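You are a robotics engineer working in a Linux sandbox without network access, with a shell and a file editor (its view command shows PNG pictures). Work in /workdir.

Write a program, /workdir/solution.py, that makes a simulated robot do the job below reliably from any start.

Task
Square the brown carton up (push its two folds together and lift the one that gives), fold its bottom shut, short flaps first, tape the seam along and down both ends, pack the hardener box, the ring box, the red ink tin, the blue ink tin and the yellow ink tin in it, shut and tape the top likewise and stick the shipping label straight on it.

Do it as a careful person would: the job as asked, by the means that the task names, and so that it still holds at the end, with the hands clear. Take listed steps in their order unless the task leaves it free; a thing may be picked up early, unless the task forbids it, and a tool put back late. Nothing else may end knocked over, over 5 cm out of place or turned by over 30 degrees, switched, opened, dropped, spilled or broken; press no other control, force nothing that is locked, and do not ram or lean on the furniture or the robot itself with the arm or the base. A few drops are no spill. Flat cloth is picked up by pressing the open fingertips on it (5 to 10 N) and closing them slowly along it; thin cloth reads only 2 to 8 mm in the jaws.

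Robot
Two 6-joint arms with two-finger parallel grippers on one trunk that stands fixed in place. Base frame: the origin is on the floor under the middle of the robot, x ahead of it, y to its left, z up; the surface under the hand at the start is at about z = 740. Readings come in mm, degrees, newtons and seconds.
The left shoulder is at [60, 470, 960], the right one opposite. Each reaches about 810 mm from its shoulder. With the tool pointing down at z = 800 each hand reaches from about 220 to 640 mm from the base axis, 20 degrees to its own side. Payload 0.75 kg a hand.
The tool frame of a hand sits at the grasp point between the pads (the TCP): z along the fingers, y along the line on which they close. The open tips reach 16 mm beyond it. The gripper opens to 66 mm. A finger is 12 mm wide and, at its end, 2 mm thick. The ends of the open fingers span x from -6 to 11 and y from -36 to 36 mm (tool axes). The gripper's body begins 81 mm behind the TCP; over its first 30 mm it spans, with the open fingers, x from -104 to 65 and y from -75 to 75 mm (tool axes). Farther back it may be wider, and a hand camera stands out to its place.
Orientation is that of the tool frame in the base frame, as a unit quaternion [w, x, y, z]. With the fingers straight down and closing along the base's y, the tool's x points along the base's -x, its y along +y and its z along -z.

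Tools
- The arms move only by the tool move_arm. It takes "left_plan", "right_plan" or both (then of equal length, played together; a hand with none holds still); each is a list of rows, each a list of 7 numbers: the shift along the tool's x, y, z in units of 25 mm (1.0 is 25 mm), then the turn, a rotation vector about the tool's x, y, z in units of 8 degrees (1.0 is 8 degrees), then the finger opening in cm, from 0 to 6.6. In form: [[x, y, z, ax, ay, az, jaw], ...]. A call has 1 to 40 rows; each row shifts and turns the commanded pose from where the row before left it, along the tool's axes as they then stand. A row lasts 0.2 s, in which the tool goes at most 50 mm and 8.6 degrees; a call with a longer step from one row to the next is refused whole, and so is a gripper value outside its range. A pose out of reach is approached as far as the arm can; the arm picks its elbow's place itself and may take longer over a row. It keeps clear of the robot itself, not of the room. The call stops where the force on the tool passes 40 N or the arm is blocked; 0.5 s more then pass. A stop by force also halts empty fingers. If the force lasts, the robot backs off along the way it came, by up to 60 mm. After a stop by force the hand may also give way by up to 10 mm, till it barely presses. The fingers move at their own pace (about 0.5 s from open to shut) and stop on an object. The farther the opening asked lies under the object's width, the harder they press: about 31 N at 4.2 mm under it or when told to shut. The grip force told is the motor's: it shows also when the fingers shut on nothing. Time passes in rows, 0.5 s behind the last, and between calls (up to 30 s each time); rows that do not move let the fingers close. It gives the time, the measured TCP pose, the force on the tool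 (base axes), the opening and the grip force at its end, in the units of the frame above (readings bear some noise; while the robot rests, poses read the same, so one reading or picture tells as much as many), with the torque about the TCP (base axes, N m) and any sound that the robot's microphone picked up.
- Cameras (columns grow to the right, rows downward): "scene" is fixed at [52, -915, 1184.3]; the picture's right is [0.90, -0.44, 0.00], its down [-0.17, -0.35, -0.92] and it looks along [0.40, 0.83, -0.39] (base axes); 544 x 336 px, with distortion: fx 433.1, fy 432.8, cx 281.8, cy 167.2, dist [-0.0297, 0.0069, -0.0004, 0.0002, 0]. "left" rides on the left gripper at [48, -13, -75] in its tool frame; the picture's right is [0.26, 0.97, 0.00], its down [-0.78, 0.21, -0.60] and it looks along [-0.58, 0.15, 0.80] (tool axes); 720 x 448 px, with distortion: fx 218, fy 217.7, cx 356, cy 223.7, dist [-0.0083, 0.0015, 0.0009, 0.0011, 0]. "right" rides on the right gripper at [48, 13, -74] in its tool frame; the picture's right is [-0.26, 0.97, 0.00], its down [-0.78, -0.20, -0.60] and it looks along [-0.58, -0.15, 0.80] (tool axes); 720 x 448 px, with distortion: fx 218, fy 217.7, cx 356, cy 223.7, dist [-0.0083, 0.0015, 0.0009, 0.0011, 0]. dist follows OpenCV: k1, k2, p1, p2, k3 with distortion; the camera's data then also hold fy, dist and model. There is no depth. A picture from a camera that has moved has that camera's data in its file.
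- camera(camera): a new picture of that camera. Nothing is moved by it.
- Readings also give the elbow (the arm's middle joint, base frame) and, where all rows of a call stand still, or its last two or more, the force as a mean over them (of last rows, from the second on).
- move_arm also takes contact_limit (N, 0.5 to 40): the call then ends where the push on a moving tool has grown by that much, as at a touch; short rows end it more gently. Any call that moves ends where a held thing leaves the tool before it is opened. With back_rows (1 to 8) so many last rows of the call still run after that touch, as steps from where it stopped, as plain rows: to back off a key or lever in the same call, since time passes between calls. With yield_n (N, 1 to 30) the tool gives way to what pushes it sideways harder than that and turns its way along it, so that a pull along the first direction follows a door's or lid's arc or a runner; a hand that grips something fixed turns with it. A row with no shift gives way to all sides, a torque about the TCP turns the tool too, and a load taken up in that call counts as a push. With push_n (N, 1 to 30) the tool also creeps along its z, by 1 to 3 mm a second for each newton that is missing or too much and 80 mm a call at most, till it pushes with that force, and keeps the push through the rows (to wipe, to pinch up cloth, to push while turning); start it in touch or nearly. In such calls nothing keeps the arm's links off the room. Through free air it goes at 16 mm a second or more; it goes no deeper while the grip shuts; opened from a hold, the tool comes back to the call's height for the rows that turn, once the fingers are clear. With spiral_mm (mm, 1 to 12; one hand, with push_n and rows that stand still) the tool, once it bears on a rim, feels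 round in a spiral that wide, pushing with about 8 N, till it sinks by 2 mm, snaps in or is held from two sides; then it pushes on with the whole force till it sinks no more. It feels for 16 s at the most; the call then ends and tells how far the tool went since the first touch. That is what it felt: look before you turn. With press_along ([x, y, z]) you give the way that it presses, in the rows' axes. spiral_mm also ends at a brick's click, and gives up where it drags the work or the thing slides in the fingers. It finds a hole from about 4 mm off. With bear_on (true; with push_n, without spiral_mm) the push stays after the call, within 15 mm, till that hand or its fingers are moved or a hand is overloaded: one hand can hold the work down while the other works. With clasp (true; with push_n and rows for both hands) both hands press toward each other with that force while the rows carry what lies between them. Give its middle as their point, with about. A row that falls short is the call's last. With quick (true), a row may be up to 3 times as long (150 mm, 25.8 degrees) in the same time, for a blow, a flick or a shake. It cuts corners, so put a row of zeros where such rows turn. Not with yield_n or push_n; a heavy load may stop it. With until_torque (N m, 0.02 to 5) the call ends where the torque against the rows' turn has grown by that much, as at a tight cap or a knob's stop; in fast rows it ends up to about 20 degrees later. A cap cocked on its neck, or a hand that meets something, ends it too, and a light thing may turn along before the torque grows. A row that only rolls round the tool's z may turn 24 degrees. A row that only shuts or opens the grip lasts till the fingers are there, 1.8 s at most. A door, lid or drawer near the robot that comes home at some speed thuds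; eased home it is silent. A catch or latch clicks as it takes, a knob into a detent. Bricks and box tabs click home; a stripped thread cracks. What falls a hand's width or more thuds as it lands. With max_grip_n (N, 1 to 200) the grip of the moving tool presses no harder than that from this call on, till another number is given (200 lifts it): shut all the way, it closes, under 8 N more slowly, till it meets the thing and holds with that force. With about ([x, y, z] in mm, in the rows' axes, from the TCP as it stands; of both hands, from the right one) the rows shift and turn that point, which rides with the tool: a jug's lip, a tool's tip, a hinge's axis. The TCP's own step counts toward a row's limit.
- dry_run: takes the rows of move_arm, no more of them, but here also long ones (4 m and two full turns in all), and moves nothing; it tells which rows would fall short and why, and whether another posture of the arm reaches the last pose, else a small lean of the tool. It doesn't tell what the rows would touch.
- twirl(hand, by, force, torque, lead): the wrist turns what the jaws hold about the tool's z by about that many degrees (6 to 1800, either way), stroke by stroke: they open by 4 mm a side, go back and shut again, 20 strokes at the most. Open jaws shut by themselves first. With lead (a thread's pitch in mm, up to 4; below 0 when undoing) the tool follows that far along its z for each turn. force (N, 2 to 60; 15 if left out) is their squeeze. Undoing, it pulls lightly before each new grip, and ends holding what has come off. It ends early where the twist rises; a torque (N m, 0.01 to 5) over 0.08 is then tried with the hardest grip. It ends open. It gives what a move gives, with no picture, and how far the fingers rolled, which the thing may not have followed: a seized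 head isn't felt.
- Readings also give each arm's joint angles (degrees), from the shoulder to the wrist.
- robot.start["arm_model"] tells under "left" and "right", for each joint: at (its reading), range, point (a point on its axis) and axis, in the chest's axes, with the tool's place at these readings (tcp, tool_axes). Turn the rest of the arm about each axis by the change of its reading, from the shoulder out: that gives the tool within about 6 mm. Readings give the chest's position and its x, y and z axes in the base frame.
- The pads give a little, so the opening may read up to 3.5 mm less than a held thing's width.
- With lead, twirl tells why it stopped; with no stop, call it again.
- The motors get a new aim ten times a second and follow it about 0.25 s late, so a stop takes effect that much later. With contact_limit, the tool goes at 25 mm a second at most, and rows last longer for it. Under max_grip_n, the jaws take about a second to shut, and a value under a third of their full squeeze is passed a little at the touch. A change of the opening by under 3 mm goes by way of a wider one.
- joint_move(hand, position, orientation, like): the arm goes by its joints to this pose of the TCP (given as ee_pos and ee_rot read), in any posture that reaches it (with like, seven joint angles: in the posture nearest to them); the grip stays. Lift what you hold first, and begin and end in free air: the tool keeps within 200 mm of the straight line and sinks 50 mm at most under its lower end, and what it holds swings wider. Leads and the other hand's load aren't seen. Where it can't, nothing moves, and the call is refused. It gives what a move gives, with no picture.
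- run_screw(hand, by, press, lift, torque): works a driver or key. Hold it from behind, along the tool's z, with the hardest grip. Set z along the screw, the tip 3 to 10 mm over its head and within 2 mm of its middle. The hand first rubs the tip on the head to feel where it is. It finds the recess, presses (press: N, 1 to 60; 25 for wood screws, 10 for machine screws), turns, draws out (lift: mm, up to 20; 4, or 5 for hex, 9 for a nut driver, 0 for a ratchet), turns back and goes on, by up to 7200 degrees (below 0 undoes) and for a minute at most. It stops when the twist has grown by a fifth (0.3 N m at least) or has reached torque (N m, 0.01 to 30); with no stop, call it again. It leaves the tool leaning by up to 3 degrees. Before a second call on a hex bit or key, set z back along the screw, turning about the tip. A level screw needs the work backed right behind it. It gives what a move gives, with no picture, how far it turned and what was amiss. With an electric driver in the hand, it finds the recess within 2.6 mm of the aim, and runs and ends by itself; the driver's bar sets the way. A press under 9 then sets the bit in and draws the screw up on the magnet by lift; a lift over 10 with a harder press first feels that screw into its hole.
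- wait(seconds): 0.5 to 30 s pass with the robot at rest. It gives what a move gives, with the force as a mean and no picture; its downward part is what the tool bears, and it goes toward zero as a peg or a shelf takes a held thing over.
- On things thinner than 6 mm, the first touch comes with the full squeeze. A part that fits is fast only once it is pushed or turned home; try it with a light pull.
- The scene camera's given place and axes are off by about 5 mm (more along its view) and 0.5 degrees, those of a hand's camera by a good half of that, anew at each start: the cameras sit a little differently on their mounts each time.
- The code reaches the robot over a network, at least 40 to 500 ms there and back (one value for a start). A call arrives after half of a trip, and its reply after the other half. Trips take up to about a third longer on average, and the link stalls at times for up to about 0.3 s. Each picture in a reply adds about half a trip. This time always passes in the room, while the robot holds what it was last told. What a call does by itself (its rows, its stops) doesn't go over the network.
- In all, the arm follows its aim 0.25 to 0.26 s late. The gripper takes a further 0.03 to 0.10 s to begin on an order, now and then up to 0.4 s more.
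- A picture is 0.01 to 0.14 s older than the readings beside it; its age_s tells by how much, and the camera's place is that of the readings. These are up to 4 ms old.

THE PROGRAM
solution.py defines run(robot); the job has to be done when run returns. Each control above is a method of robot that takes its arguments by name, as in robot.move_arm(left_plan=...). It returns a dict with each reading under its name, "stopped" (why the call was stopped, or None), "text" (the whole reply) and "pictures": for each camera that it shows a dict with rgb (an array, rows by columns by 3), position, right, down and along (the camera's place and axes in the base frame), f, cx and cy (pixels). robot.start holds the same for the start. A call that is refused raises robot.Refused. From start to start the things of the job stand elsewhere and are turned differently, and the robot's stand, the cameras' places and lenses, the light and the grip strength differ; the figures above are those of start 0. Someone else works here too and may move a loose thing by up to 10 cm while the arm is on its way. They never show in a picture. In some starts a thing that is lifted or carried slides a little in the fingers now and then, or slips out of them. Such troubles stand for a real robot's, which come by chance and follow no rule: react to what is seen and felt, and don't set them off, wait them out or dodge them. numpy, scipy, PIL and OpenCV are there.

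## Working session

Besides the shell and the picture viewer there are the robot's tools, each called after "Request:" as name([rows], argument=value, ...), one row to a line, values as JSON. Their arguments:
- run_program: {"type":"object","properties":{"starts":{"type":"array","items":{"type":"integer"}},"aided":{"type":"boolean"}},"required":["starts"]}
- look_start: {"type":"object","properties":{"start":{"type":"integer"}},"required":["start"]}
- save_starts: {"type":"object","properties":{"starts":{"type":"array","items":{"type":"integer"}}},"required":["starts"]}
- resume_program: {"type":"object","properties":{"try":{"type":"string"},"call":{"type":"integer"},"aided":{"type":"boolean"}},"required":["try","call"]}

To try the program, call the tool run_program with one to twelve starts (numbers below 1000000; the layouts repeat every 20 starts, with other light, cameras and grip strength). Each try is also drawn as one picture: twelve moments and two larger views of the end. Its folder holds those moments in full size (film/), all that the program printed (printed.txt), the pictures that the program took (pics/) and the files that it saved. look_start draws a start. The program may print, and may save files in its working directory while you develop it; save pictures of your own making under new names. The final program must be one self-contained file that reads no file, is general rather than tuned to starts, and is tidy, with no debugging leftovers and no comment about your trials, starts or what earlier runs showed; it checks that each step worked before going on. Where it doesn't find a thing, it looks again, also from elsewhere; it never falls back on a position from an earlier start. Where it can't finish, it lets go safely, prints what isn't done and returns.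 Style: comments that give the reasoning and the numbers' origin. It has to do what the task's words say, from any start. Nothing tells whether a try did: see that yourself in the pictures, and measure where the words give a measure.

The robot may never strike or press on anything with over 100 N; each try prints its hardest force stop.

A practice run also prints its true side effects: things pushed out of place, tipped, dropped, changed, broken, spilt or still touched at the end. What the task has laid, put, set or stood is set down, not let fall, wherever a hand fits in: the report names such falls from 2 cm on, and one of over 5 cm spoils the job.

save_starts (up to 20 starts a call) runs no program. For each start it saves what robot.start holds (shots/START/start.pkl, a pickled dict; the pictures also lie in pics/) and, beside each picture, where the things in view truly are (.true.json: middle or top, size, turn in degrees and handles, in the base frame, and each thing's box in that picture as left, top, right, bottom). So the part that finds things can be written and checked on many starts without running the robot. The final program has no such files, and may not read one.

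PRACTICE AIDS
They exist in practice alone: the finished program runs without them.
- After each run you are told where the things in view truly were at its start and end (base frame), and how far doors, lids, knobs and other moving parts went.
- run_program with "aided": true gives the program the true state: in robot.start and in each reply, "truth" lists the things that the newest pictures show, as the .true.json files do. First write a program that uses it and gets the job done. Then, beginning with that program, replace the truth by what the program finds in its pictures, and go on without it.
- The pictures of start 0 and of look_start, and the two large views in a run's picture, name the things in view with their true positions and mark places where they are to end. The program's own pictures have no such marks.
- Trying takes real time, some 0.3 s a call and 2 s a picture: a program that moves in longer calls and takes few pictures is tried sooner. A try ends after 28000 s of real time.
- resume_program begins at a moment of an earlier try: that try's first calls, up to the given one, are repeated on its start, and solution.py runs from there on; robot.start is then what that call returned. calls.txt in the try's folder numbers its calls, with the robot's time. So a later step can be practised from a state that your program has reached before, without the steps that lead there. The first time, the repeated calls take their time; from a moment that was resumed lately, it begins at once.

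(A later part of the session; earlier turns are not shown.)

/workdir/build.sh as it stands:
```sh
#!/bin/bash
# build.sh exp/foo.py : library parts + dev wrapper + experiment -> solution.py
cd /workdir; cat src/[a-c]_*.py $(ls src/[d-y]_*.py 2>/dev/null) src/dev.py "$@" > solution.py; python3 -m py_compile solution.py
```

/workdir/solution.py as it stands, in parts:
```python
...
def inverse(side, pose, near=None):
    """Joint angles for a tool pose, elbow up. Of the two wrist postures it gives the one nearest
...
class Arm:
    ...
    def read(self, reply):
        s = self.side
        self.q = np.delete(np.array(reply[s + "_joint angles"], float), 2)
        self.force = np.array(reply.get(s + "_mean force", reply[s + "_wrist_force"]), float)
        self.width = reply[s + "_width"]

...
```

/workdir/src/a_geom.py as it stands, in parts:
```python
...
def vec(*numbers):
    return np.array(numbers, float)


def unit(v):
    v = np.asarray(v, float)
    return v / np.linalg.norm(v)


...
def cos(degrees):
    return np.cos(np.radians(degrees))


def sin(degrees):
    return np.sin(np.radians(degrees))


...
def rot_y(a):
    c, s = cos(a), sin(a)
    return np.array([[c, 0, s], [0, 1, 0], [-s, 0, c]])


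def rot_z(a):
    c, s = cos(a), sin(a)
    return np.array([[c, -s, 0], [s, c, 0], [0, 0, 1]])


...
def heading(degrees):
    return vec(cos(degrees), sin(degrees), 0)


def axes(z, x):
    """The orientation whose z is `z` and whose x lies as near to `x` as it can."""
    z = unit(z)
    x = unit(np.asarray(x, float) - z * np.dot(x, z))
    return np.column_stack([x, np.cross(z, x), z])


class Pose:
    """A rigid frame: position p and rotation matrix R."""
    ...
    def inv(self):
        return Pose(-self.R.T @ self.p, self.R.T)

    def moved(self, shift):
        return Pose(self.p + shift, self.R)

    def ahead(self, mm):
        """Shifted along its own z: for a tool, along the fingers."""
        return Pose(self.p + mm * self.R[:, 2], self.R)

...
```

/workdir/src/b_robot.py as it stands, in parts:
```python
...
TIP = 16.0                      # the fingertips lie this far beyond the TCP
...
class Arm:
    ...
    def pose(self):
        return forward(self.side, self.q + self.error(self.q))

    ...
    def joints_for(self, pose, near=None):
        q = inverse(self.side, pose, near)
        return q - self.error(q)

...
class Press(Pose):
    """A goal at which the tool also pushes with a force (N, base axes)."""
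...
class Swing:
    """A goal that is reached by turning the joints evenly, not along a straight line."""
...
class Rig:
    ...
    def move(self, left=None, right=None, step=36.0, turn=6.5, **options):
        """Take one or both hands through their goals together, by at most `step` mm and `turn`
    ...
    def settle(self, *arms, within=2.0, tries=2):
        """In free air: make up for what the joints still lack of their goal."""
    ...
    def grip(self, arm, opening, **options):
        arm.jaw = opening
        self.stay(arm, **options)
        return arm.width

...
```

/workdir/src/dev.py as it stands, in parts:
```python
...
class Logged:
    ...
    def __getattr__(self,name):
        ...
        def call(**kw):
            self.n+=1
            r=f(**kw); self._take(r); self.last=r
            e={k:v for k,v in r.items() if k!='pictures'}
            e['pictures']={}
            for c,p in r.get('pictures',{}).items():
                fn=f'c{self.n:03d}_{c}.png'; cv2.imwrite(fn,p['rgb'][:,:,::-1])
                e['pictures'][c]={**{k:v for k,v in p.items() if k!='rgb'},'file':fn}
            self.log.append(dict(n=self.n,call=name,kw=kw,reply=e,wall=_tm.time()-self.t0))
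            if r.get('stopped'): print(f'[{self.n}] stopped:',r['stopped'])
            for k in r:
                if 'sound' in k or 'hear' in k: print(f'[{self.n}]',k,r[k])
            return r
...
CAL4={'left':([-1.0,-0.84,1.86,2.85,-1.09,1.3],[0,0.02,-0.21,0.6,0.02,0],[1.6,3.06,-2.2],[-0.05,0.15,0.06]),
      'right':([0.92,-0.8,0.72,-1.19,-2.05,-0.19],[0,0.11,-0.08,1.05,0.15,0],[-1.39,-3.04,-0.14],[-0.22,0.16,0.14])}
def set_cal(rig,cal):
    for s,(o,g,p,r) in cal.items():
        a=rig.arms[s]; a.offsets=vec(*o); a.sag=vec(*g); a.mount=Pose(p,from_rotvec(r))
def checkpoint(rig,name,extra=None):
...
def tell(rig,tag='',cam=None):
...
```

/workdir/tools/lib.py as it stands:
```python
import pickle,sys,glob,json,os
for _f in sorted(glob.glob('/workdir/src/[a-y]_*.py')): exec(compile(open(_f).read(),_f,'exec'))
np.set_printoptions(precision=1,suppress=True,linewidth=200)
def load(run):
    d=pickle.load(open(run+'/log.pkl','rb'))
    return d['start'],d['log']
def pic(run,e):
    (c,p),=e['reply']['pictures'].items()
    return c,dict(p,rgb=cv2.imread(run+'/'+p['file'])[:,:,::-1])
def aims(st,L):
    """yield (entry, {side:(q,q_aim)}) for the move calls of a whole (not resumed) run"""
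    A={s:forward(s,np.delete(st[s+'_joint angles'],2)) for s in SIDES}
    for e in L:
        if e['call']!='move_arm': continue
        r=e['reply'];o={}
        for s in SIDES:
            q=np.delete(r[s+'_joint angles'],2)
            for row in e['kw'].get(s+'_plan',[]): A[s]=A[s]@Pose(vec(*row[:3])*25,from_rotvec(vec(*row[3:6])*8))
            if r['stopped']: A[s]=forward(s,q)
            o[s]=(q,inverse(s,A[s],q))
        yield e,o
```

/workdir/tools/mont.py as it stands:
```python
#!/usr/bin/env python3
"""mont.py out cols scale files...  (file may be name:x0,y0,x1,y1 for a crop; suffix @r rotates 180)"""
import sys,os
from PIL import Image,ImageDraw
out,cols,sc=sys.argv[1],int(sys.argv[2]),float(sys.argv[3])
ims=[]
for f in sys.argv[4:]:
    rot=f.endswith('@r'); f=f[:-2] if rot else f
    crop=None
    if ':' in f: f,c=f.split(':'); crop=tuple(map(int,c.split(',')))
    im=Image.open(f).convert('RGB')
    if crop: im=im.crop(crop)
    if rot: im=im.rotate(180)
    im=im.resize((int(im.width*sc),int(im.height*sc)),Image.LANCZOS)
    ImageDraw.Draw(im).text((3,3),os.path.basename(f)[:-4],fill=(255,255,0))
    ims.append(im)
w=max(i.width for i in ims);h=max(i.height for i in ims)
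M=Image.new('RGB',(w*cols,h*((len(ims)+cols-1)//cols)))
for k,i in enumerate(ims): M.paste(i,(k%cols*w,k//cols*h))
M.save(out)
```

View /workdir/tmp/m.png

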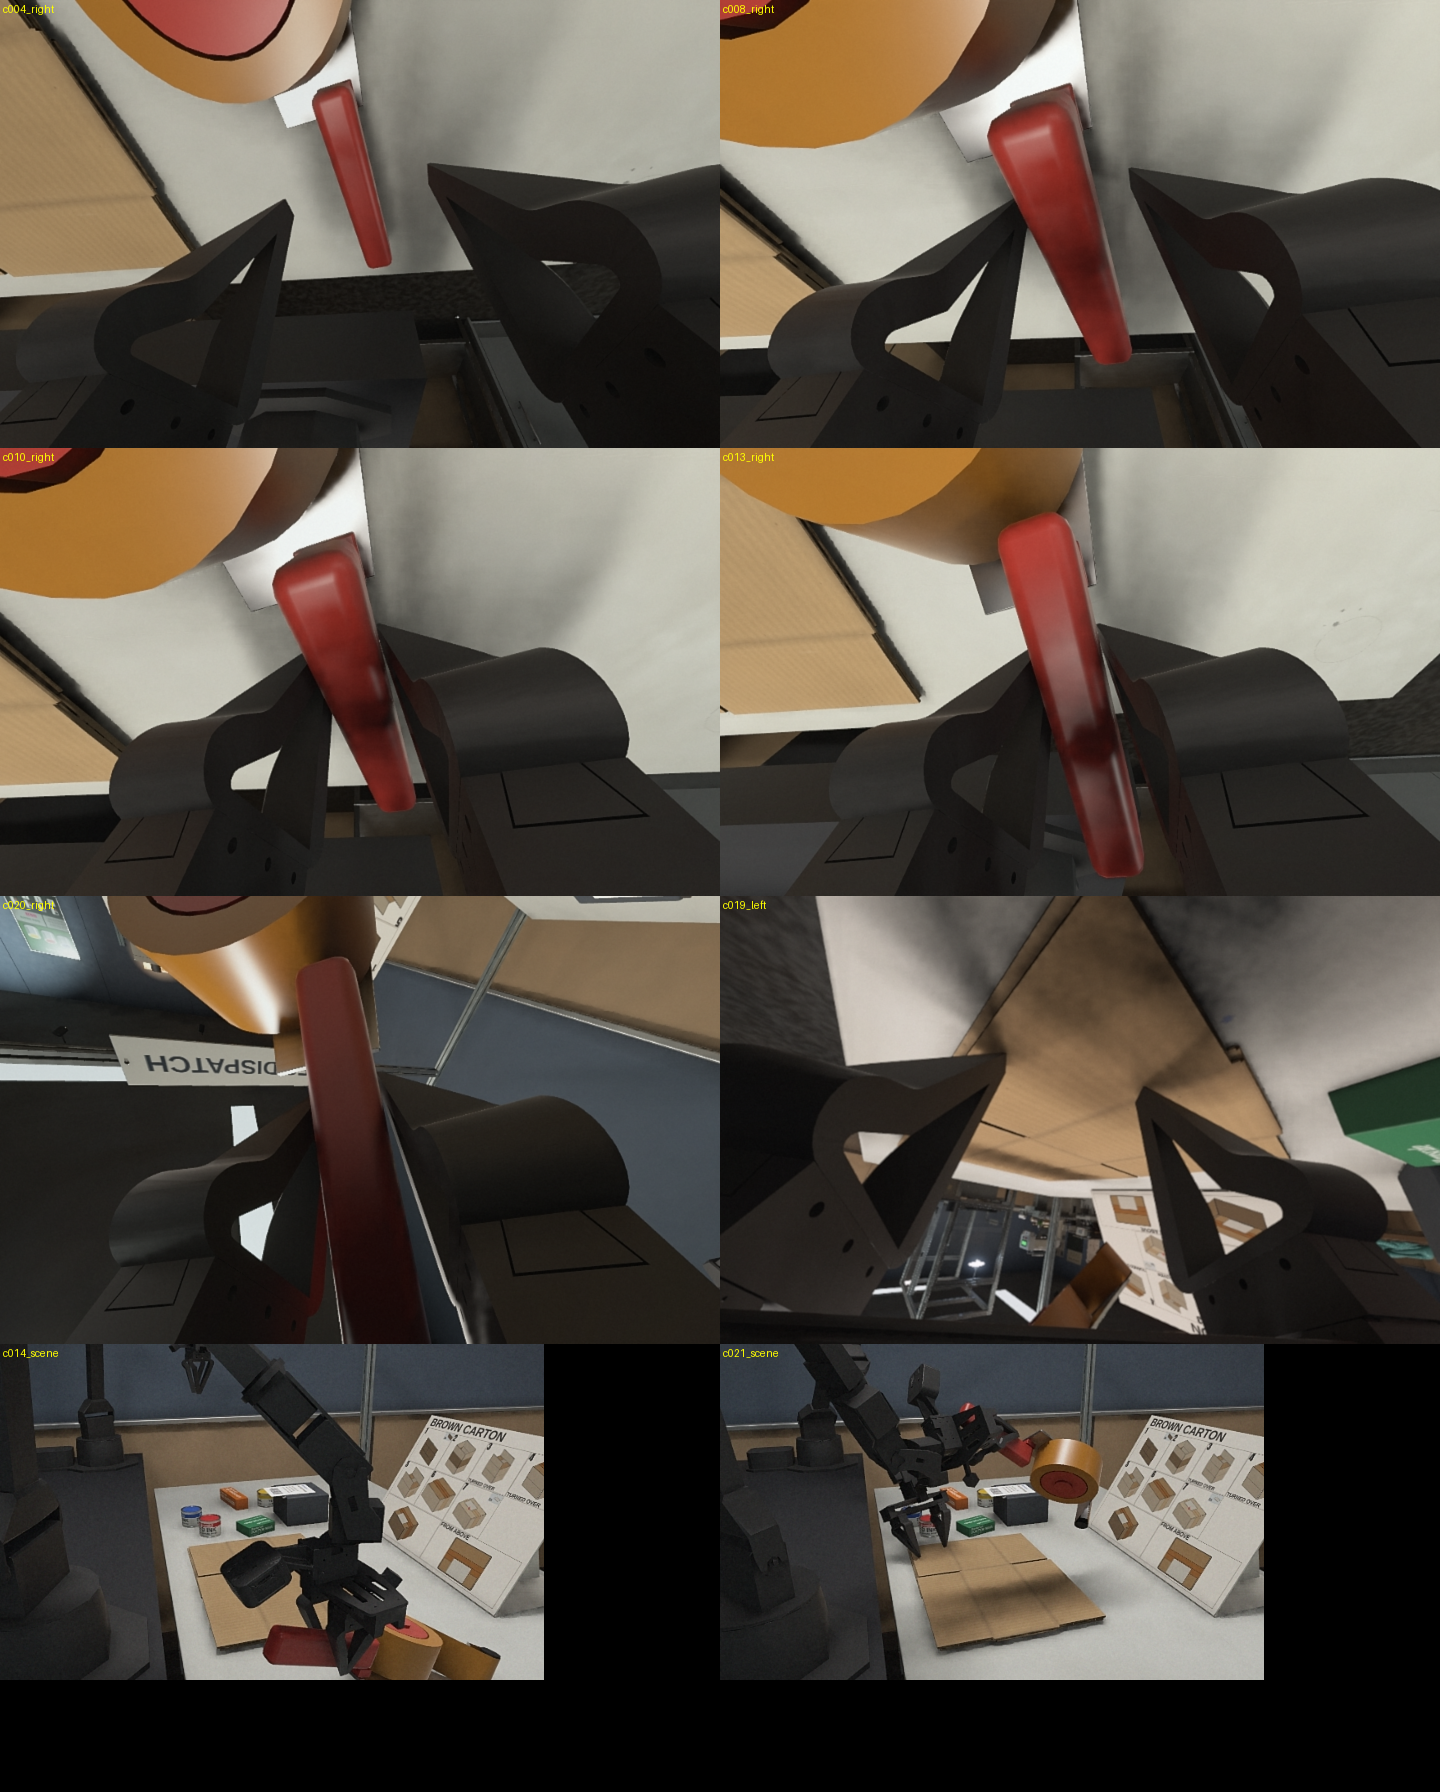

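```bash
cd /workdir
cat >> src/dev.py <<'E'
def tip(p,R): return Pose(p,R).ahead(-TIP)
CAM_ON_TOOL={'left':Pose([48,-13,-75],axes([-.58,.15,.8],[.26,.97,0])),'right':Pose([48,13,-74],axes([-.58,-.15,.8],[-.26,.97,0]))}
def watch(side,eye,target,up=Z):
    """tool pose that puts the target in the finger-free upper part of the picture"""
    d=unit(target-eye); R=axes(d,up)@rot_y(10)
    return Pose(eye-R@CAM_ON_TOOL[side].p,R)
E
cat > exp/e8.py <<'E'

def gun(p,l,phi):
    xg=-(l*cos(phi)+Z*sin(phi)); n=np.cross(l,-Z)
    return Pose(p,axes(n,xg))
def show(rig,tag,grasp,cams='left scene'):
    tell(rig,tag,cams); g=rig.robot.truth['red tape gun']; print('    gun',g['centre'],g['tilt'],(rig.right.pose@grasp.inv())@vec(-141.5,50.5,0),[t for t in rig.robot.fresh if 'tape' in t['name'] and 'gun' not in t['name']])
def main(rig,st):
    set_cal(rig,CAL4); L,R=rig.left,rig.right
    G=Pose([409,-526,769],rot_z(10))@Pose([141.5,-50.5,0])
    tau=38; grasp=Pose([-203,33.5,-7],axes(-Z*cos(tau)+X*sin(tau),X)); P=G@grasp; print(R.joints_for(P))
    rig.move(right=Swing(P.moved(Z*70))); rig.settle(R)
    R.jaw=50; rig.move(right=P,step=12); rig.settle(R); rig.grip(R,0); show(rig,'grip',grasp,'right')
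    R.load,R.load_point=4,grasp.inv()@vec(-120,45,0); R.touch_point=grasp.inv().p
    rig.move(right=P.moved(Z*80),step=10); show(rig,'lift',grasp,'right scene')
    l=heading(115); p0=vec(420,-330,764.5)
    PL=watch('left',vec(250,-150,850),p0+l*50)
    rig.move(right=[P.moved(Z*150),Swing(gun(p0+Z*60,l,60)@grasp)],left=Swing(PL))
    rig.move(right=gun(p0+Z*15,l,60)@grasp,step=10); rig.settle(R); print(R.q)
    show(rig,'hover',grasp,'left right scene')
    checkpoint(rig,'hover')
    rig.move(right=Press(gun(p0,l,60)@grasp,-5*Z),step=5); show(rig,'press',grasp)
    for s in (30,80,130):
        rig.move(right=Press(gun(p0+l*s,l,60)@grasp,-5*Z),step=8); show(rig,f's{s}',grasp); print(rig.robot.log[-3]['reply']['text'][-200:] if s==80 else '')
    checkpoint(rig,'laid')
    for phi in (90,120,140,150):
        rig.move(right=Press(gun(p0+l*130,l,phi)@grasp,-4*Z),step=20); show(rig,f'phi{phi}',grasp)
    rig.move(right=gun(p0+l*150+Z*40,l,120)@grasp,step=10); show(rig,'off',grasp)
E
./build.sh exp/e8.py
```

```text
(no output)
```

Request:
run_program(starts=[4], aided=true)

```text
start 4: the program ran to its end; ended at 16 s after 10 calls; force stops 0; side effects: sp gun is still touched; picture: runs/011_start4/film.png
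truly, at the start (base frame, mm): brown carton middle [380.0, -120.0, 742.0], turned -90.0 degrees; hardener box middle [410.0, 270.0, 756.0], turned -79.0 degrees; brown carton inside top [335.0, -120.0, 823.0], turned -90.0 degrees; ring box middle [417.0, 52.0, 752.0], turned -160.0 degrees; ink tin middle [311.0, 64.0, 760.0], turned -128.0 degrees; ink tin middle [278.0, 140.0, 760.0], turned -2.0 degrees; ink tin middle [495.0, 233.0, 760.0], turned 157.0 degrees; shipping label middle [520.0, 110.0, 815.0], turned -90.0 degrees; brown carton left bottom flap middle [293.0, -90.0, 748.0], turned to 0.0 degrees (shut 90.0, open 0.0); brown carton left wall middle [380.0, -90.0, 748.0], turned to 2.0 degrees (shut 90.0, open 0.0); brown carton front bottom flap middle [289.0, -120.0, 742.0], turned to 0.0 degrees (shut 90.0, open 0.0); brown carton left top flap middle [467.0, -90.0, 748.0], turned to 0.0 degrees (shut 90.0, open 0.0); brown carton back bottom flap middle [289.0, -280.0, 751.0], turned to 0.0 degrees (shut 90.0, open 0.0); brown carton front top flap middle [471.0, -120.0, 742.0], turned to 0.0 degrees (shut 90.0, open 0.0); brown carton back wall middle [380.0, -280.0, 751.0], turned to 178.0 degrees (shut 90.0, open 0.0); brown carton right bottom flap middle [293.0, -310.0, 745.0], turned to -0.0 degrees (shut 90.0, open 0.0)
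truly, at the end (base frame, mm): brown carton middle [380.0, -120.0, 742.0], turned -90.0 degrees; hardener box middle [410.0, 270.0, 756.0], turned -79.0 degrees; brown carton inside top [335.0, -120.0, 823.0], turned -90.0 degrees; ring box middle [417.0, 52.0, 752.0], turned -160.0 degrees; ink tin middle [311.0, 64.0, 760.0], turned -128.0 degrees; ink tin middle [278.0, 140.0, 760.0], turned -2.0 degrees; ink tin middle [495.0, 233.0, 760.0], turned 157.0 degrees; shipping label middle [520.0, 110.0, 815.0], turned -90.0 degrees; red tape gun middle [411.0, -530.0, 832.0], turned 9.0 degrees; brown carton right wall middle [380.0, -310.0, 745.0], turned to 2.0 degrees (shut 90.0, open 0.0); brown carton right bottom flap middle [293.0, -310.0, 745.0], turned to -0.0 degrees (shut 90.0, open 0.0); brown carton right top flap middle [467.0, -310.0, 745.0], turned to -0.0 degrees (shut 90.0, open 0.0); brown carton back wall middle [380.0, -280.0, 751.0], turned to 178.0 degrees (shut 90.0, open 0.0); brown carton back bottom flap middle [289.0, -280.0, 751.0], turned to 0.0 degrees (shut 90.0, open 0.0); brown carton back top flap middle [471.0, -280.0, 751.0], turned to 0.0 degrees (shut 90.0, open 0.0); label feeder middle [546.0, 110.0, 777.0], turned -90.0 degrees
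truly, parts that move: brown carton left bottom flap turns from 90 (shut) to 0 (open) degrees: 0 at the start, 0 to 0 on the way, 0 at the end; brown carton left wall turns from 90 (shut) to 0 (open) degrees: 2 at the start, 2 to 2 on the way, 2 at the end; brown carton front bottom flap turns from 90 (shut) to 0 (open) degrees: 0 at the start, 0 to 0 on the way, 0 at the end; brown carton left top flap turns from 90 (shut) to 0 (open) degrees: 0 at the start, 0 to 0 on the way, 0 at the end; brown carton back bottom flap turns from 90 (shut) to 0 (open) degrees: 0 at the start, 0 to 0 on the way, 0 at the end; brown carton front top flap turns from 90 (shut) to 0 (open) degrees: 0 at the start, 0 to 0 on the way, 0 at the end; brown carton back wall turns from 90 (shut) to 0 (open) degrees: 178 at the start, 178 to 178 on the way, 178 at the end; brown carton right bottom flap turns from 90 (shut) to 0 (open) degrees: -0 at the start, -0 to -0 on the way, -0 at the end
[-32.5  21.8 151.2 133.1  35.4   8.2]
[7] grip: L err[-0.2  0.3  0. ] F[ 0.  0. -0.] w66 R err[-1.8  2.3 -0.2] F[ 1. -1. -1.] w22 | C[380, -120, 742] y-90 t0 W 2?/2 B 0? -0 0? 0 T 0? -0 0? 0
    gun [409.0, -527.0, 769.0] 0 [ 407.3 -524.   769. ] []
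[10] lift: L err[-0.5  0.5  0. ] F[ 0.  0. -0.] w66 R err[-0.1 -0.4 -0. ] F[ 0. -0. -7.] w22 | C[380, -120, 742] y-90 t0 W 2?/2 B 0? -0 0? 0 T 0? -0 0? 0
    gun [411.0, -530.0, 832.0] 17 [ 408.8 -526.3  849. ] []
Traceback (most recent call last):
  File "solution.py", line 513, in run
    try: main(rig,st)
         ~~~~^^^^^^^^
  File "solution.py", line 540, in main
    rig.move(right=[P.moved(Z*150),Swing(gun(p0+Z*60,l,60)@grasp)],left=Swing(PL))
    ~~~~~~~~^^^^^^^^^^^^^^^^^^^^^^^^^^^^^^^^^^^^^^^^^^^^^^^^^^^^^^^^^^^^^^^^^^^^^^
  File "solution.py", line 328, in move
    raise Trouble(f"the {arm.side} arm does not reach {forward(arm.side, worst).p.round()} ({worst.round()})")
<run_path>.Trouble: the left arm does not reach [ 276. -210.  794.] ([  82.   71.   54. -115.   43.  -52.])
```

```bash
cd /workdir/runs/011_start4; python3 ../../tools/mont.py ../../tmp/m.png 2 1 c0*_right.png  c0*_scene.png; python3 ../../tools/mont.py ../../tmp/m2.png 2 3 c010_scene.png:180,100,520,336 ../010_start4/c021_scene.png:140,0,440,236
```

```text
(no output)
```

View /workdir/tmp/m2.png

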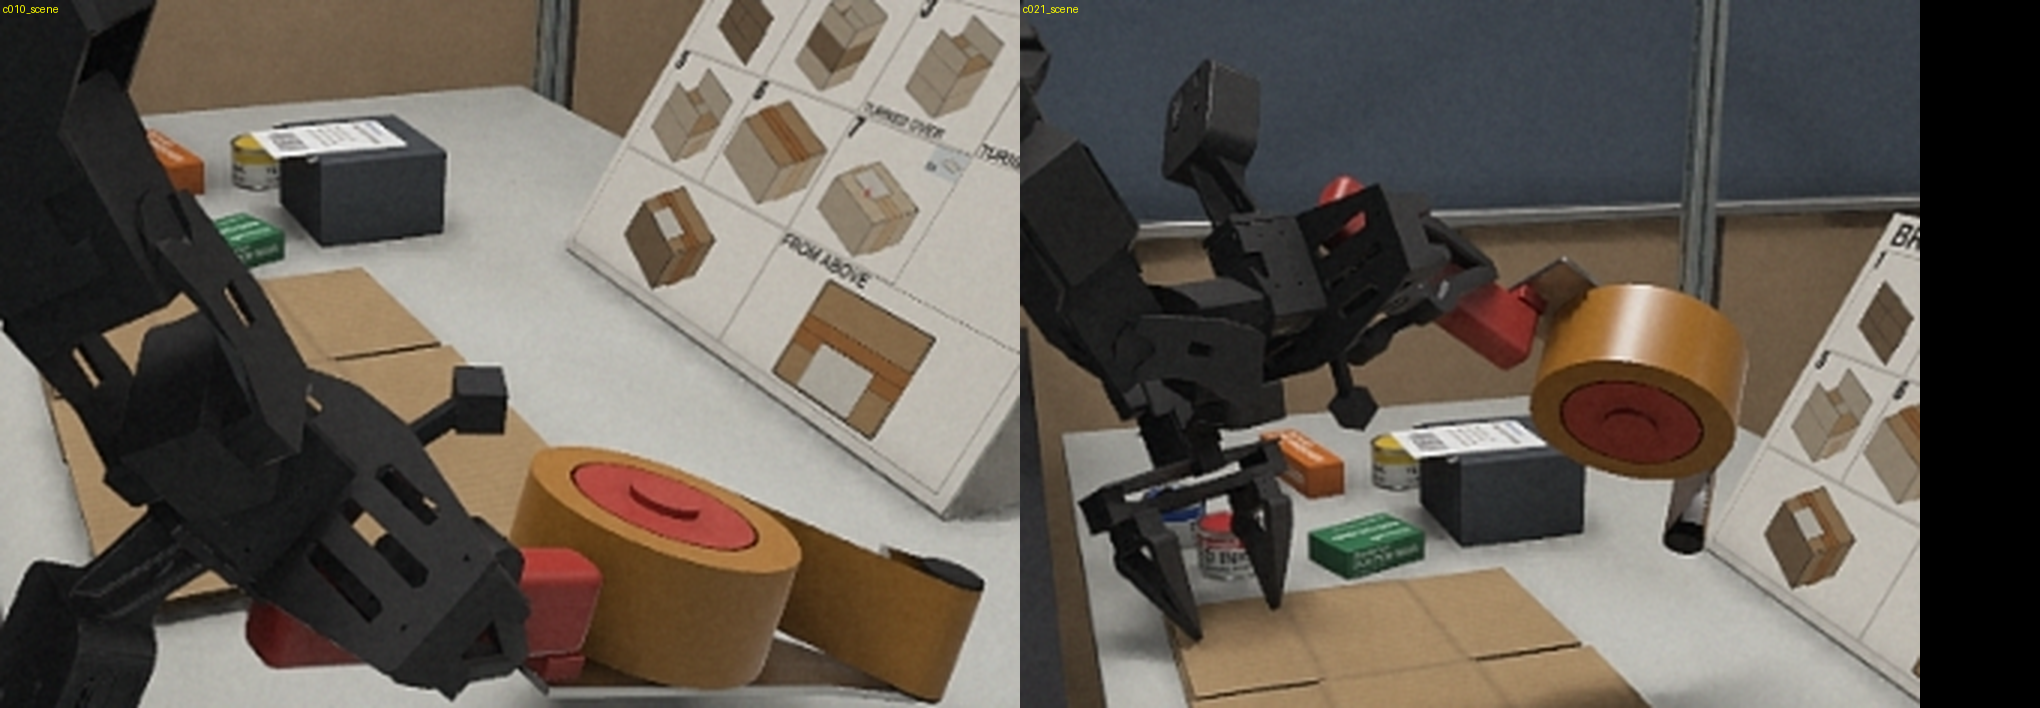

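```bash
cd /workdir
python3 - <<'E'
s=open('exp/e8.py').read()
s=s.replace("""    R.load,R.load_point=4,grasp.inv()@vec(-120,45,0); R.touch_point=grasp.inv().p
""","""    tau=55; grasp=Pose([-203,33.5,-7],axes(-Z*cos(tau)+X*sin(tau),X))
    R.load,R.load_point=4,grasp.inv()@vec(-120,45,0); R.touch_point=grasp.inv().p
""").replace("vec(250,-150,850)","vec(270,-120,870)")
open('exp/e8.py','w').write(s)
E
./build.sh exp/e8.py; cat > tmp/k.py <<'E'
exec(open('/workdir/solution.py').read())
tau=55; grasp=Pose([-203,33.5,-7],axes(-Z*cos(tau)+X*sin(tau),X))
l=heading(115); p0=vec(420,-330,764.5)
print(inverse('left',watch('left',vec(270,-120,870),p0+l*50)))
for s,phi in ((0,60),(130,60),(130,90),(130,120),(130,150)): print(inverse('right',gun(p0+l*s,l,phi)@grasp))
E
python3 tmp/k.py
```

```text
[  76.6   58.8   74.2 -133.8   33.6  -33.5]
[ 49.9  -1.1 123.8 -56.3  47.5  51.6]
[ 68.   11.2 107.5 -51.2  62.4  58.8]
[ 39.4  -7.8 124.3 -16.4  30.3  26.1]
[  3.8   1.6 128.4  63.4  41.2 -58.4]
[-14.6  32.8 117.7  77.   69.4 -76.6]
```

Request:
run_program(starts=[4], aided=true)

```text
start 4: the program ran to its end; ended at 24 s after 11 calls; force stops 0; side effects: sp gun is still touched; picture: runs/012_start4/film.png
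truly, at the start (base frame, mm): brown carton middle [380.0, -120.0, 742.0], turned -90.0 degrees; hardener box middle [410.0, 270.0, 756.0], turned -79.0 degrees; brown carton inside top [335.0, -120.0, 823.0], turned -90.0 degrees; ring box middle [417.0, 52.0, 752.0], turned -160.0 degrees; ink tin middle [311.0, 64.0, 760.0], turned -128.0 degrees; ink tin middle [278.0, 140.0, 760.0], turned -2.0 degrees; ink tin middle [495.0, 233.0, 760.0], turned 157.0 degrees; shipping label middle [520.0, 110.0, 815.0], turned -90.0 degrees; brown carton left bottom flap middle [293.0, -90.0, 748.0], turned to 0.0 degrees (shut 90.0, open 0.0); brown carton left wall middle [380.0, -90.0, 748.0], turned to 2.0 degrees (shut 90.0, open 0.0); brown carton front bottom flap middle [289.0, -120.0, 742.0], turned to 0.0 degrees (shut 90.0, open 0.0); brown carton left top flap middle [467.0, -90.0, 748.0], turned to 0.0 degrees (shut 90.0, open 0.0); brown carton back bottom flap middle [289.0, -280.0, 751.0], turned to 0.0 degrees (shut 90.0, open 0.0); brown carton front top flap middle [471.0, -120.0, 742.0], turned to 0.0 degrees (shut 90.0, open 0.0); brown carton back wall middle [380.0, -280.0, 751.0], turned to 178.0 degrees (shut 90.0, open 0.0); brown carton right bottom flap middle [293.0, -310.0, 745.0], turned to -0.0 degrees (shut 90.0, open 0.0)
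truly, at the end (base frame, mm): brown carton middle [380.0, -120.0, 742.0], turned -90.0 degrees; hardener box middle [410.0, 270.0, 756.0], turned -79.0 degrees; brown carton inside top [335.0, -120.0, 823.0], turned -90.0 degrees; ring box middle [417.0, 52.0, 752.0], turned -160.0 degrees; ink tin middle [311.0, 64.0, 760.0], turned -128.0 degrees; ink tin middle [278.0, 140.0, 760.0], turned -2.0 degrees; ink tin middle [495.0, 233.0, 760.0], turned 157.0 degrees; shipping label middle [520.0, 110.0, 815.0], turned -90.0 degrees; brown carton front bottom flap middle [289.0, -120.0, 742.0], turned to 0.0 degrees (shut 90.0, open 0.0); red tape gun middle [411.0, -530.0, 904.0], turned 9.0 degrees; brown carton left bottom flap middle [293.0, -90.0, 748.0], turned to 0.0 degrees (shut 90.0, open 0.0); brown carton back bottom flap middle [289.0, -280.0, 751.0], turned to 0.0 degrees (shut 90.0, open 0.0); brown carton left wall middle [380.0, -90.0, 748.0], turned to 2.0 degrees (shut 90.0, open 0.0); brown carton back wall middle [380.0, -280.0, 751.0], turned to 178.0 degrees (shut 90.0, open 0.0); brown carton right bottom flap middle [293.0, -310.0, 745.0], turned to -0.0 degrees (shut 90.0, open 0.0); brown carton right wall middle [380.0, -310.0, 745.0], turned to 2.0 degrees (shut 90.0, open 0.0)
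truly, parts that move: brown carton left bottom flap turns from 90 (shut) to 0 (open) degrees: 0 at the start, 0 to 0 on the way, 0 at the end; brown carton left wall turns from 90 (shut) to 0 (open) degrees: 2 at the start, 2 to 2 on the way, 2 at the end; brown carton front bottom flap turns from 90 (shut) to 0 (open) degrees: 0 at the start, 0 to 0 on the way, 0 at the end; brown carton left top flap turns from 90 (shut) to 0 (open) degrees: 0 at the start, 0 to 0 on the way, 0 at the end; brown carton back bottom flap turns from 90 (shut) to 0 (open) degrees: 0 at the start, 0 to 0 on the way, 0 at the end; brown carton front top flap turns from 90 (shut) to 0 (open) degrees: 0 at the start, 0 to 0 on the way, 0 at the end; brown carton back wall turns from 90 (shut) to 0 (open) degrees: 178 at the start, 178 to 178 on the way, 178 at the end; brown carton right bottom flap turns from 90 (shut) to 0 (open) degrees: -0 at the start, -0 to -0 on the way, -0 at the end
[-32.5  21.8 151.2 133.1  35.4   8.2]
[7] grip: L err[-0.2  0.3  0. ] F[ 0.  0. -0.] w66 R err[-1.8  2.3 -0.2] F[ 1. -1. -1.] w22 | C[380, -120, 742] y-90 t0 W 2?/2 B 0? -0 0? 0 T 0? -0 0? 0
    gun [409.0, -527.0, 769.0] 0 [ 407.3 -524.   769. ] []
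[10] lift: L err[-0.5  0.5  0. ] F[ 0.  0. -0.] w66 R err[-0.1 -0.2 -1. ] F[ 1. -0. -7.] w22 | C[380, -120, 742] y-90 t0 W 2?/2 B 0? -0 0? 0 T 0? -0 0? 0
    gun [411.0, -529.0, 832.0] 17 [ 408.2 -526.3  829.6] []
Traceback (most recent call last):
  File "solution.py", line 513, in run
    try: main(rig,st)
         ~~~~^^^^^^^^
  File "solution.py", line 542, in main
    rig.move(right=gun(p0+Z*15,l,60)@grasp,step=10); rig.settle(R); print(R.q)
    ~~~~~~~~^^^^^^^^^^^^^^^^^^^^^^^^^^^^^^^^^^^^^^^
  File "solution.py", line 328, in move
    raise Trouble(f"the {arm.side} arm does not reach {forward(arm.side, worst).p.round()} ({worst.round()})")
<run_path>.Trouble: the right arm does not reach [ 363. -466.  927.] ([ -5. -24. 152.  42.  12. 175.])
```

```bash
cd /workdir && cat > tmp/k.py <<'E'
exec(open('tools/lib.py').read())
st,L=load('runs/012_start4')
for e in L[-4:]:
    print(e['n'],e['call'],e['reply'].get('right_joint angles'),len(e['kw'].get('right_plan',[])))
print(L[-1]['reply']['text'][:900])
E
python3 tmp/k.py
```

```text
8 move_arm [-32.4, -0.6, 0.0, 151.6, 95.2, 26.0, 50.9] 8
9 camera None 0
10 camera None 0
11 move_arm [-32.7, -16.2, 0.0, 147.5, 58.4, 31.3, 92.3] 40
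time: 24.1
left_ee_pos: [299.9, -182.4, 825.6]
left_ee_rot: [0.269, 0.708, -0.337, 0.559]
left_wrist_force: [-1.9, 7.1, 7.7]
left_torque: [0.66, 0.45, -0.05]
left_width: 65.9
left_grip_force: 0.1
left_joint angles: [76.7, 58.4, 0.0, 72.2, -133.4, 35.3, -34.3]
left_elbow: [126.1, 191.0, 1067.1]
left hand out of reach, approached as far as the arm can: row 39 (row 39: the arm would meet the robot's body; short by 19.0 mm and 5.0 degrees)
right_ee_pos: [352.9, -552.8, 913.2]
right_ee_rot: [-0.041, 0.938, 0.067, 0.338]
right_wrist_force: [0.6, 0.4, -7.9]
right_torque: [-0.18, 0.34, -0.05]
right_width: 21.8
right_grip_force: 29.7
right_joint angles: [-32.7, -16.2, 0.0, 147.5, 58.4, 31.3, 92.3]
right_elbow: [37.9, -456.1, 1265.1]
left joints allow a turn about the tool's z of: [140.0, -10.0]
right joints allow a turn about the tool's z of: [80.0, -270.0]
chest position: [-0.1, -0.1, 959.8]
che
```

```bash
cd /workdir && sed -i 's/vec(270,-120,870)/vec(290,-110,900)/' exp/e8.py && python3 - <<'E'
s=open('/workdir/src/dev.py').read()
s=s.replace("""            if r.get('stopped'): print""","""            for ln in r.get('text','').split('\\n'):
                if 'out of reach' in ln: print(f'[{self.n}]',ln[:200])
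            if r.get('stopped'): print""")
open('/workdir/src/dev.py','w').write(s)
E
./build.sh exp/e8.py
```

```text
(no output)
```

Request:
run_program(starts=[4], aided=true)

```text
start 4: the program ran to its end; ended at 57 s after 47 calls; force stops 0; side effects: sp gun is still touched; picture: runs/013_start4/film.png
truly, at the start (base frame, mm): brown carton middle [380.0, -120.0, 742.0], turned -90.0 degrees; hardener box middle [410.0, 270.0, 756.0], turned -79.0 degrees; brown carton inside top [335.0, -120.0, 823.0], turned -90.0 degrees; ring box middle [417.0, 52.0, 752.0], turned -160.0 degrees; ink tin middle [311.0, 64.0, 760.0], turned -128.0 degrees; ink tin middle [278.0, 140.0, 760.0], turned -2.0 degrees; ink tin middle [495.0, 233.0, 760.0], turned 157.0 degrees; shipping label middle [520.0, 110.0, 815.0], turned -90.0 degrees; brown carton left bottom flap middle [293.0, -90.0, 748.0], turned to 0.0 degrees (shut 90.0, open 0.0); brown carton left wall middle [380.0, -90.0, 748.0], turned to 2.0 degrees (shut 90.0, open 0.0); brown carton front bottom flap middle [289.0, -120.0, 742.0], turned to 0.0 degrees (shut 90.0, open 0.0); brown carton left top flap middle [467.0, -90.0, 748.0], turned to 0.0 degrees (shut 90.0, open 0.0); brown carton back bottom flap middle [289.0, -280.0, 751.0], turned to 0.0 degrees (shut 90.0, open 0.0); brown carton front top flap middle [471.0, -120.0, 742.0], turned to 0.0 degrees (shut 90.0, open 0.0); brown carton back wall middle [380.0, -280.0, 751.0], turned to 178.0 degrees (shut 90.0, open 0.0); brown carton right bottom flap middle [293.0, -310.0, 745.0], turned to -0.0 degrees (shut 90.0, open 0.0)
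truly, at the end (base frame, mm): hardener box middle [410.0, 270.0, 756.0], turned -79.0 degrees; brown carton inside top [335.0, -120.0, 823.0], turned -90.0 degrees; ring box middle [417.0, 52.0, 752.0], turned -160.0 degrees; ink tin middle [311.0, 64.0, 760.0], turned -128.0 degrees; ink tin middle [278.0, 140.0, 760.0], turned -2.0 degrees; ink tin middle [495.0, 233.0, 760.0], turned 157.0 degrees; shipping label middle [520.0, 110.0, 815.0], turned -90.0 degrees; brown carton front bottom flap middle [289.0, -120.0, 742.0], turned to 0.1 degrees (shut 90.0, open 0.0); red tape gun middle [396.0, -303.0, 901.0], turned 122.0 degrees; brown carton left bottom flap middle [293.0, -90.0, 748.0], turned to 0.0 degrees (shut 90.0, open 0.0); brown carton left wall middle [380.0, -90.0, 748.0], turned to 2.0 degrees (shut 90.0, open 0.0); brown carton back bottom flap middle [289.0, -280.0, 751.0], turned to 0.0 degrees (shut 90.0, open 0.0); brown carton back wall middle [380.0, -280.0, 751.0], turned to 178.0 degrees (shut 90.0, open 0.0); brown carton right bottom flap middle [292.0, -310.0, 745.0], turned to 0.0 degrees (shut 90.0, open 0.0); brown carton right wall middle [380.0, -310.0, 745.0], turned to 2.0 degrees (shut 90.0, open 0.0); brown carton front top flap middle [471.0, -120.0, 742.0], turned to 0.0 degrees (shut 90.0, open 0.0)
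truly, parts that move: brown carton left bottom flap turns from 90 (shut) to 0 (open) degrees: 0 at the start, 0 to 0 on the way, 0 at the end; brown carton left wall turns from 90 (shut) to 0 (open) degrees: 2 at the start, 2 to 2 on the way, 2 at the end; brown carton front bottom flap turns from 90 (shut) to 0 (open) degrees: 0 at the start, 0 to 0.1 on the way, 0.1 at the end; brown carton left top flap turns from 90 (shut) to 0 (open) degrees: 0 at the start, 0 to 0 on the way, 0 at the end; brown carton back bottom flap turns from 90 (shut) to 0 (open) degrees: 0 at the start, 0 to 0 on the way, 0 at the end; brown carton front top flap turns from 90 (shut) to 0 (open) degrees: 0 at the start, 0 to 0 on the way, 0 at the end; brown carton back wall turns from 90 (shut) to 0 (open) degrees: 178 at the start, 178 to 178 on the way, 178 at the end; brown carton right bottom flap turns from 90 (shut) to 0 (open) degrees: -0 at the start, -0 to -0 on the way, 0 at the end
0? -0 0? 0 T 0? -0 0? 0
    gun [410.0, -529.0, 833.0] 17 [ 407.8 -526.1  830.7] []
[ 48.8  -2.6 121.8 -53.3  50.8  48.4]
[18] hover: L err[-0.4  0.9 -5.8] F[0. 0. 0.] w66 R err[1.1 0.7 2.2] F[-2. -3. -3.] w22 | C[380, -120, 742]? y-90 t0 W 2/2 B 0 0 -0 0 T 0? -0? -0 0?
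    gun [402.0, -309.0, 926.0] 87 [ 410.  -304.3  929. ] []
CHECKPOINT hover call 19 t=37.1
[22] press: L err[-0.5  0.8 -5.7] F[-0.  1.  0.] w66 R err[0.  1.6 0. ] F[-0.  1.  3.] w22 | C[380, -120, 742]? y-90 t0 W 2/2 B 0 0 -0 0 T 0? -0? -0 0?
    gun [400.0, -309.0, 910.0] 87 [ 408.8 -304.   912.4] []
[25] s30: L err[-0.5  0.8 -5.7] F[-0.  0.  0.] w66 R err[ 2.3 -1.4  0.1] F[-1. -4.  1.] w22 | C[380, -120, 742]? y-90 t0 W 2/2 B 0 0 -0 0 T 0? -0? -0 0?
    gun [390.0, -284.0, 910.0] 87 [ 398.4 -279.8  912.5] []

[28] s80: L err[-0.6  1.  -6.9] F[0. 1. 0.] w66 R err[ 3.1 -1.3  1.4] F[-1. -4.  0.] w22 | C[380, -120, 742]? y-90 t0 W 2/2 B 0 0 -0 0 T 0? -0? -0 0?
    gun [370.0, -239.0, 912.0] 87 [ 378.3 -234.5  914. ] []
ight_elbow: [105.2, -391.1, 1251.9]
right joints allow a turn about the tool's z of: [110.0, -230.0]
chest position: [-0.1, -0.1, 959.8]
chest axes: [[1.0, 0.0, 0.0], [0.0, 1.0, 0.0], [0.0, 0.0, 1.0]]
[31] s130: L err[-0.6  1.  -6.9] F[0. 1. 1.] w66 R err[ 3.5 -0.1  1.8] F[-2. -4.  1.] w22 | C[380, -120, 742]? y-90 t0 W 2/2 B 0 0 0 0 T 0? -0? 0 0?
    gun [349.0, -192.0, 913.0] 87 [ 357.6 -188.   914.5] []

CHECKPOINT laid call 32 t=45.9
[35] phi90: L err[-0.6  1.  -6.9] F[ 0. -0.  1.] w66 R err[ 2.2 -0.1  5.6] F[3. 2. 3.] w22 | C[380, -120, 742]? y-90 t0 W 2/2 B 0 0 0 0 T 0? -0? 0 0?
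    gun [379.0, -261.0, 907.0] 87 [ 390.3 -258.2  911.6] []
[38] phi120: L err[-0.6  1.  -6.9] F[-0.  0.  1.] w66 R err[-2.2 -0.4 -3.4] F[-4.  0. -2.] w23 | C[380, -120, 742]? y-90 t0 W 2/2 B 0 0 0 0 T 0? 0 0? 0?
    gun [400.0, -317.0, 856.0] 89 [ 411.6 -317.4  858.1] []
[41] phi140: L err[-0.6  1.  -6.9] F[-0.  0.  0.] w66 R err[ 8.6 -0.9 14.7] F[-2. -2. 17.] w23 | C[380, -120, 742]? y-90 t0 W 2/2? B 0 0 0 0 T 0? 0 0? 0
    gun [420.0, -341.0, 833.0] 88 [ 435.7 -338.7  831.7] []
[44] phi150: L err[-0.6  1.  -6.9] F[-1.  1.  1.] w66 R err[18.5 -9.5 28.3] F[-1. -6. 30.] w24 | C[380, -120, 742]? y-90 t0 W 2/2? B 0 0 0 0 T 0? 0 0? 0
    gun [430.0, -355.0, 826.0] 87 [ 451.1 -352.1  820.2] []
[47] off: L err[-1.9  1.3 -8.8] F[ 0.  0. -0.] w66 R err[-0.4 -1.6 -0.2] F[ 1. -1. -7.] w22 | C[380, -120, 742]? y-90 t0 W 2/2 B 0 0 0 0 T 0? 0? 0 0?
    gun [396.0, -303.0, 901.0] 88 [ 405.  -299.3  901.5] []
```

```bash
cd /workdir/runs/013_start4; python3 ../../tools/mont.py ../../tmp/m.png 3 1 $(for f in c0*_left.png; do echo $f:100,0,660,300@r; done); python3 ../../tools/mont.py ../../tmp/m2.png 3 1.5 $(for f in c0[2-4]*_scene.png; do echo $f:120,60,480,336; done)
```

```text
(no output)
```

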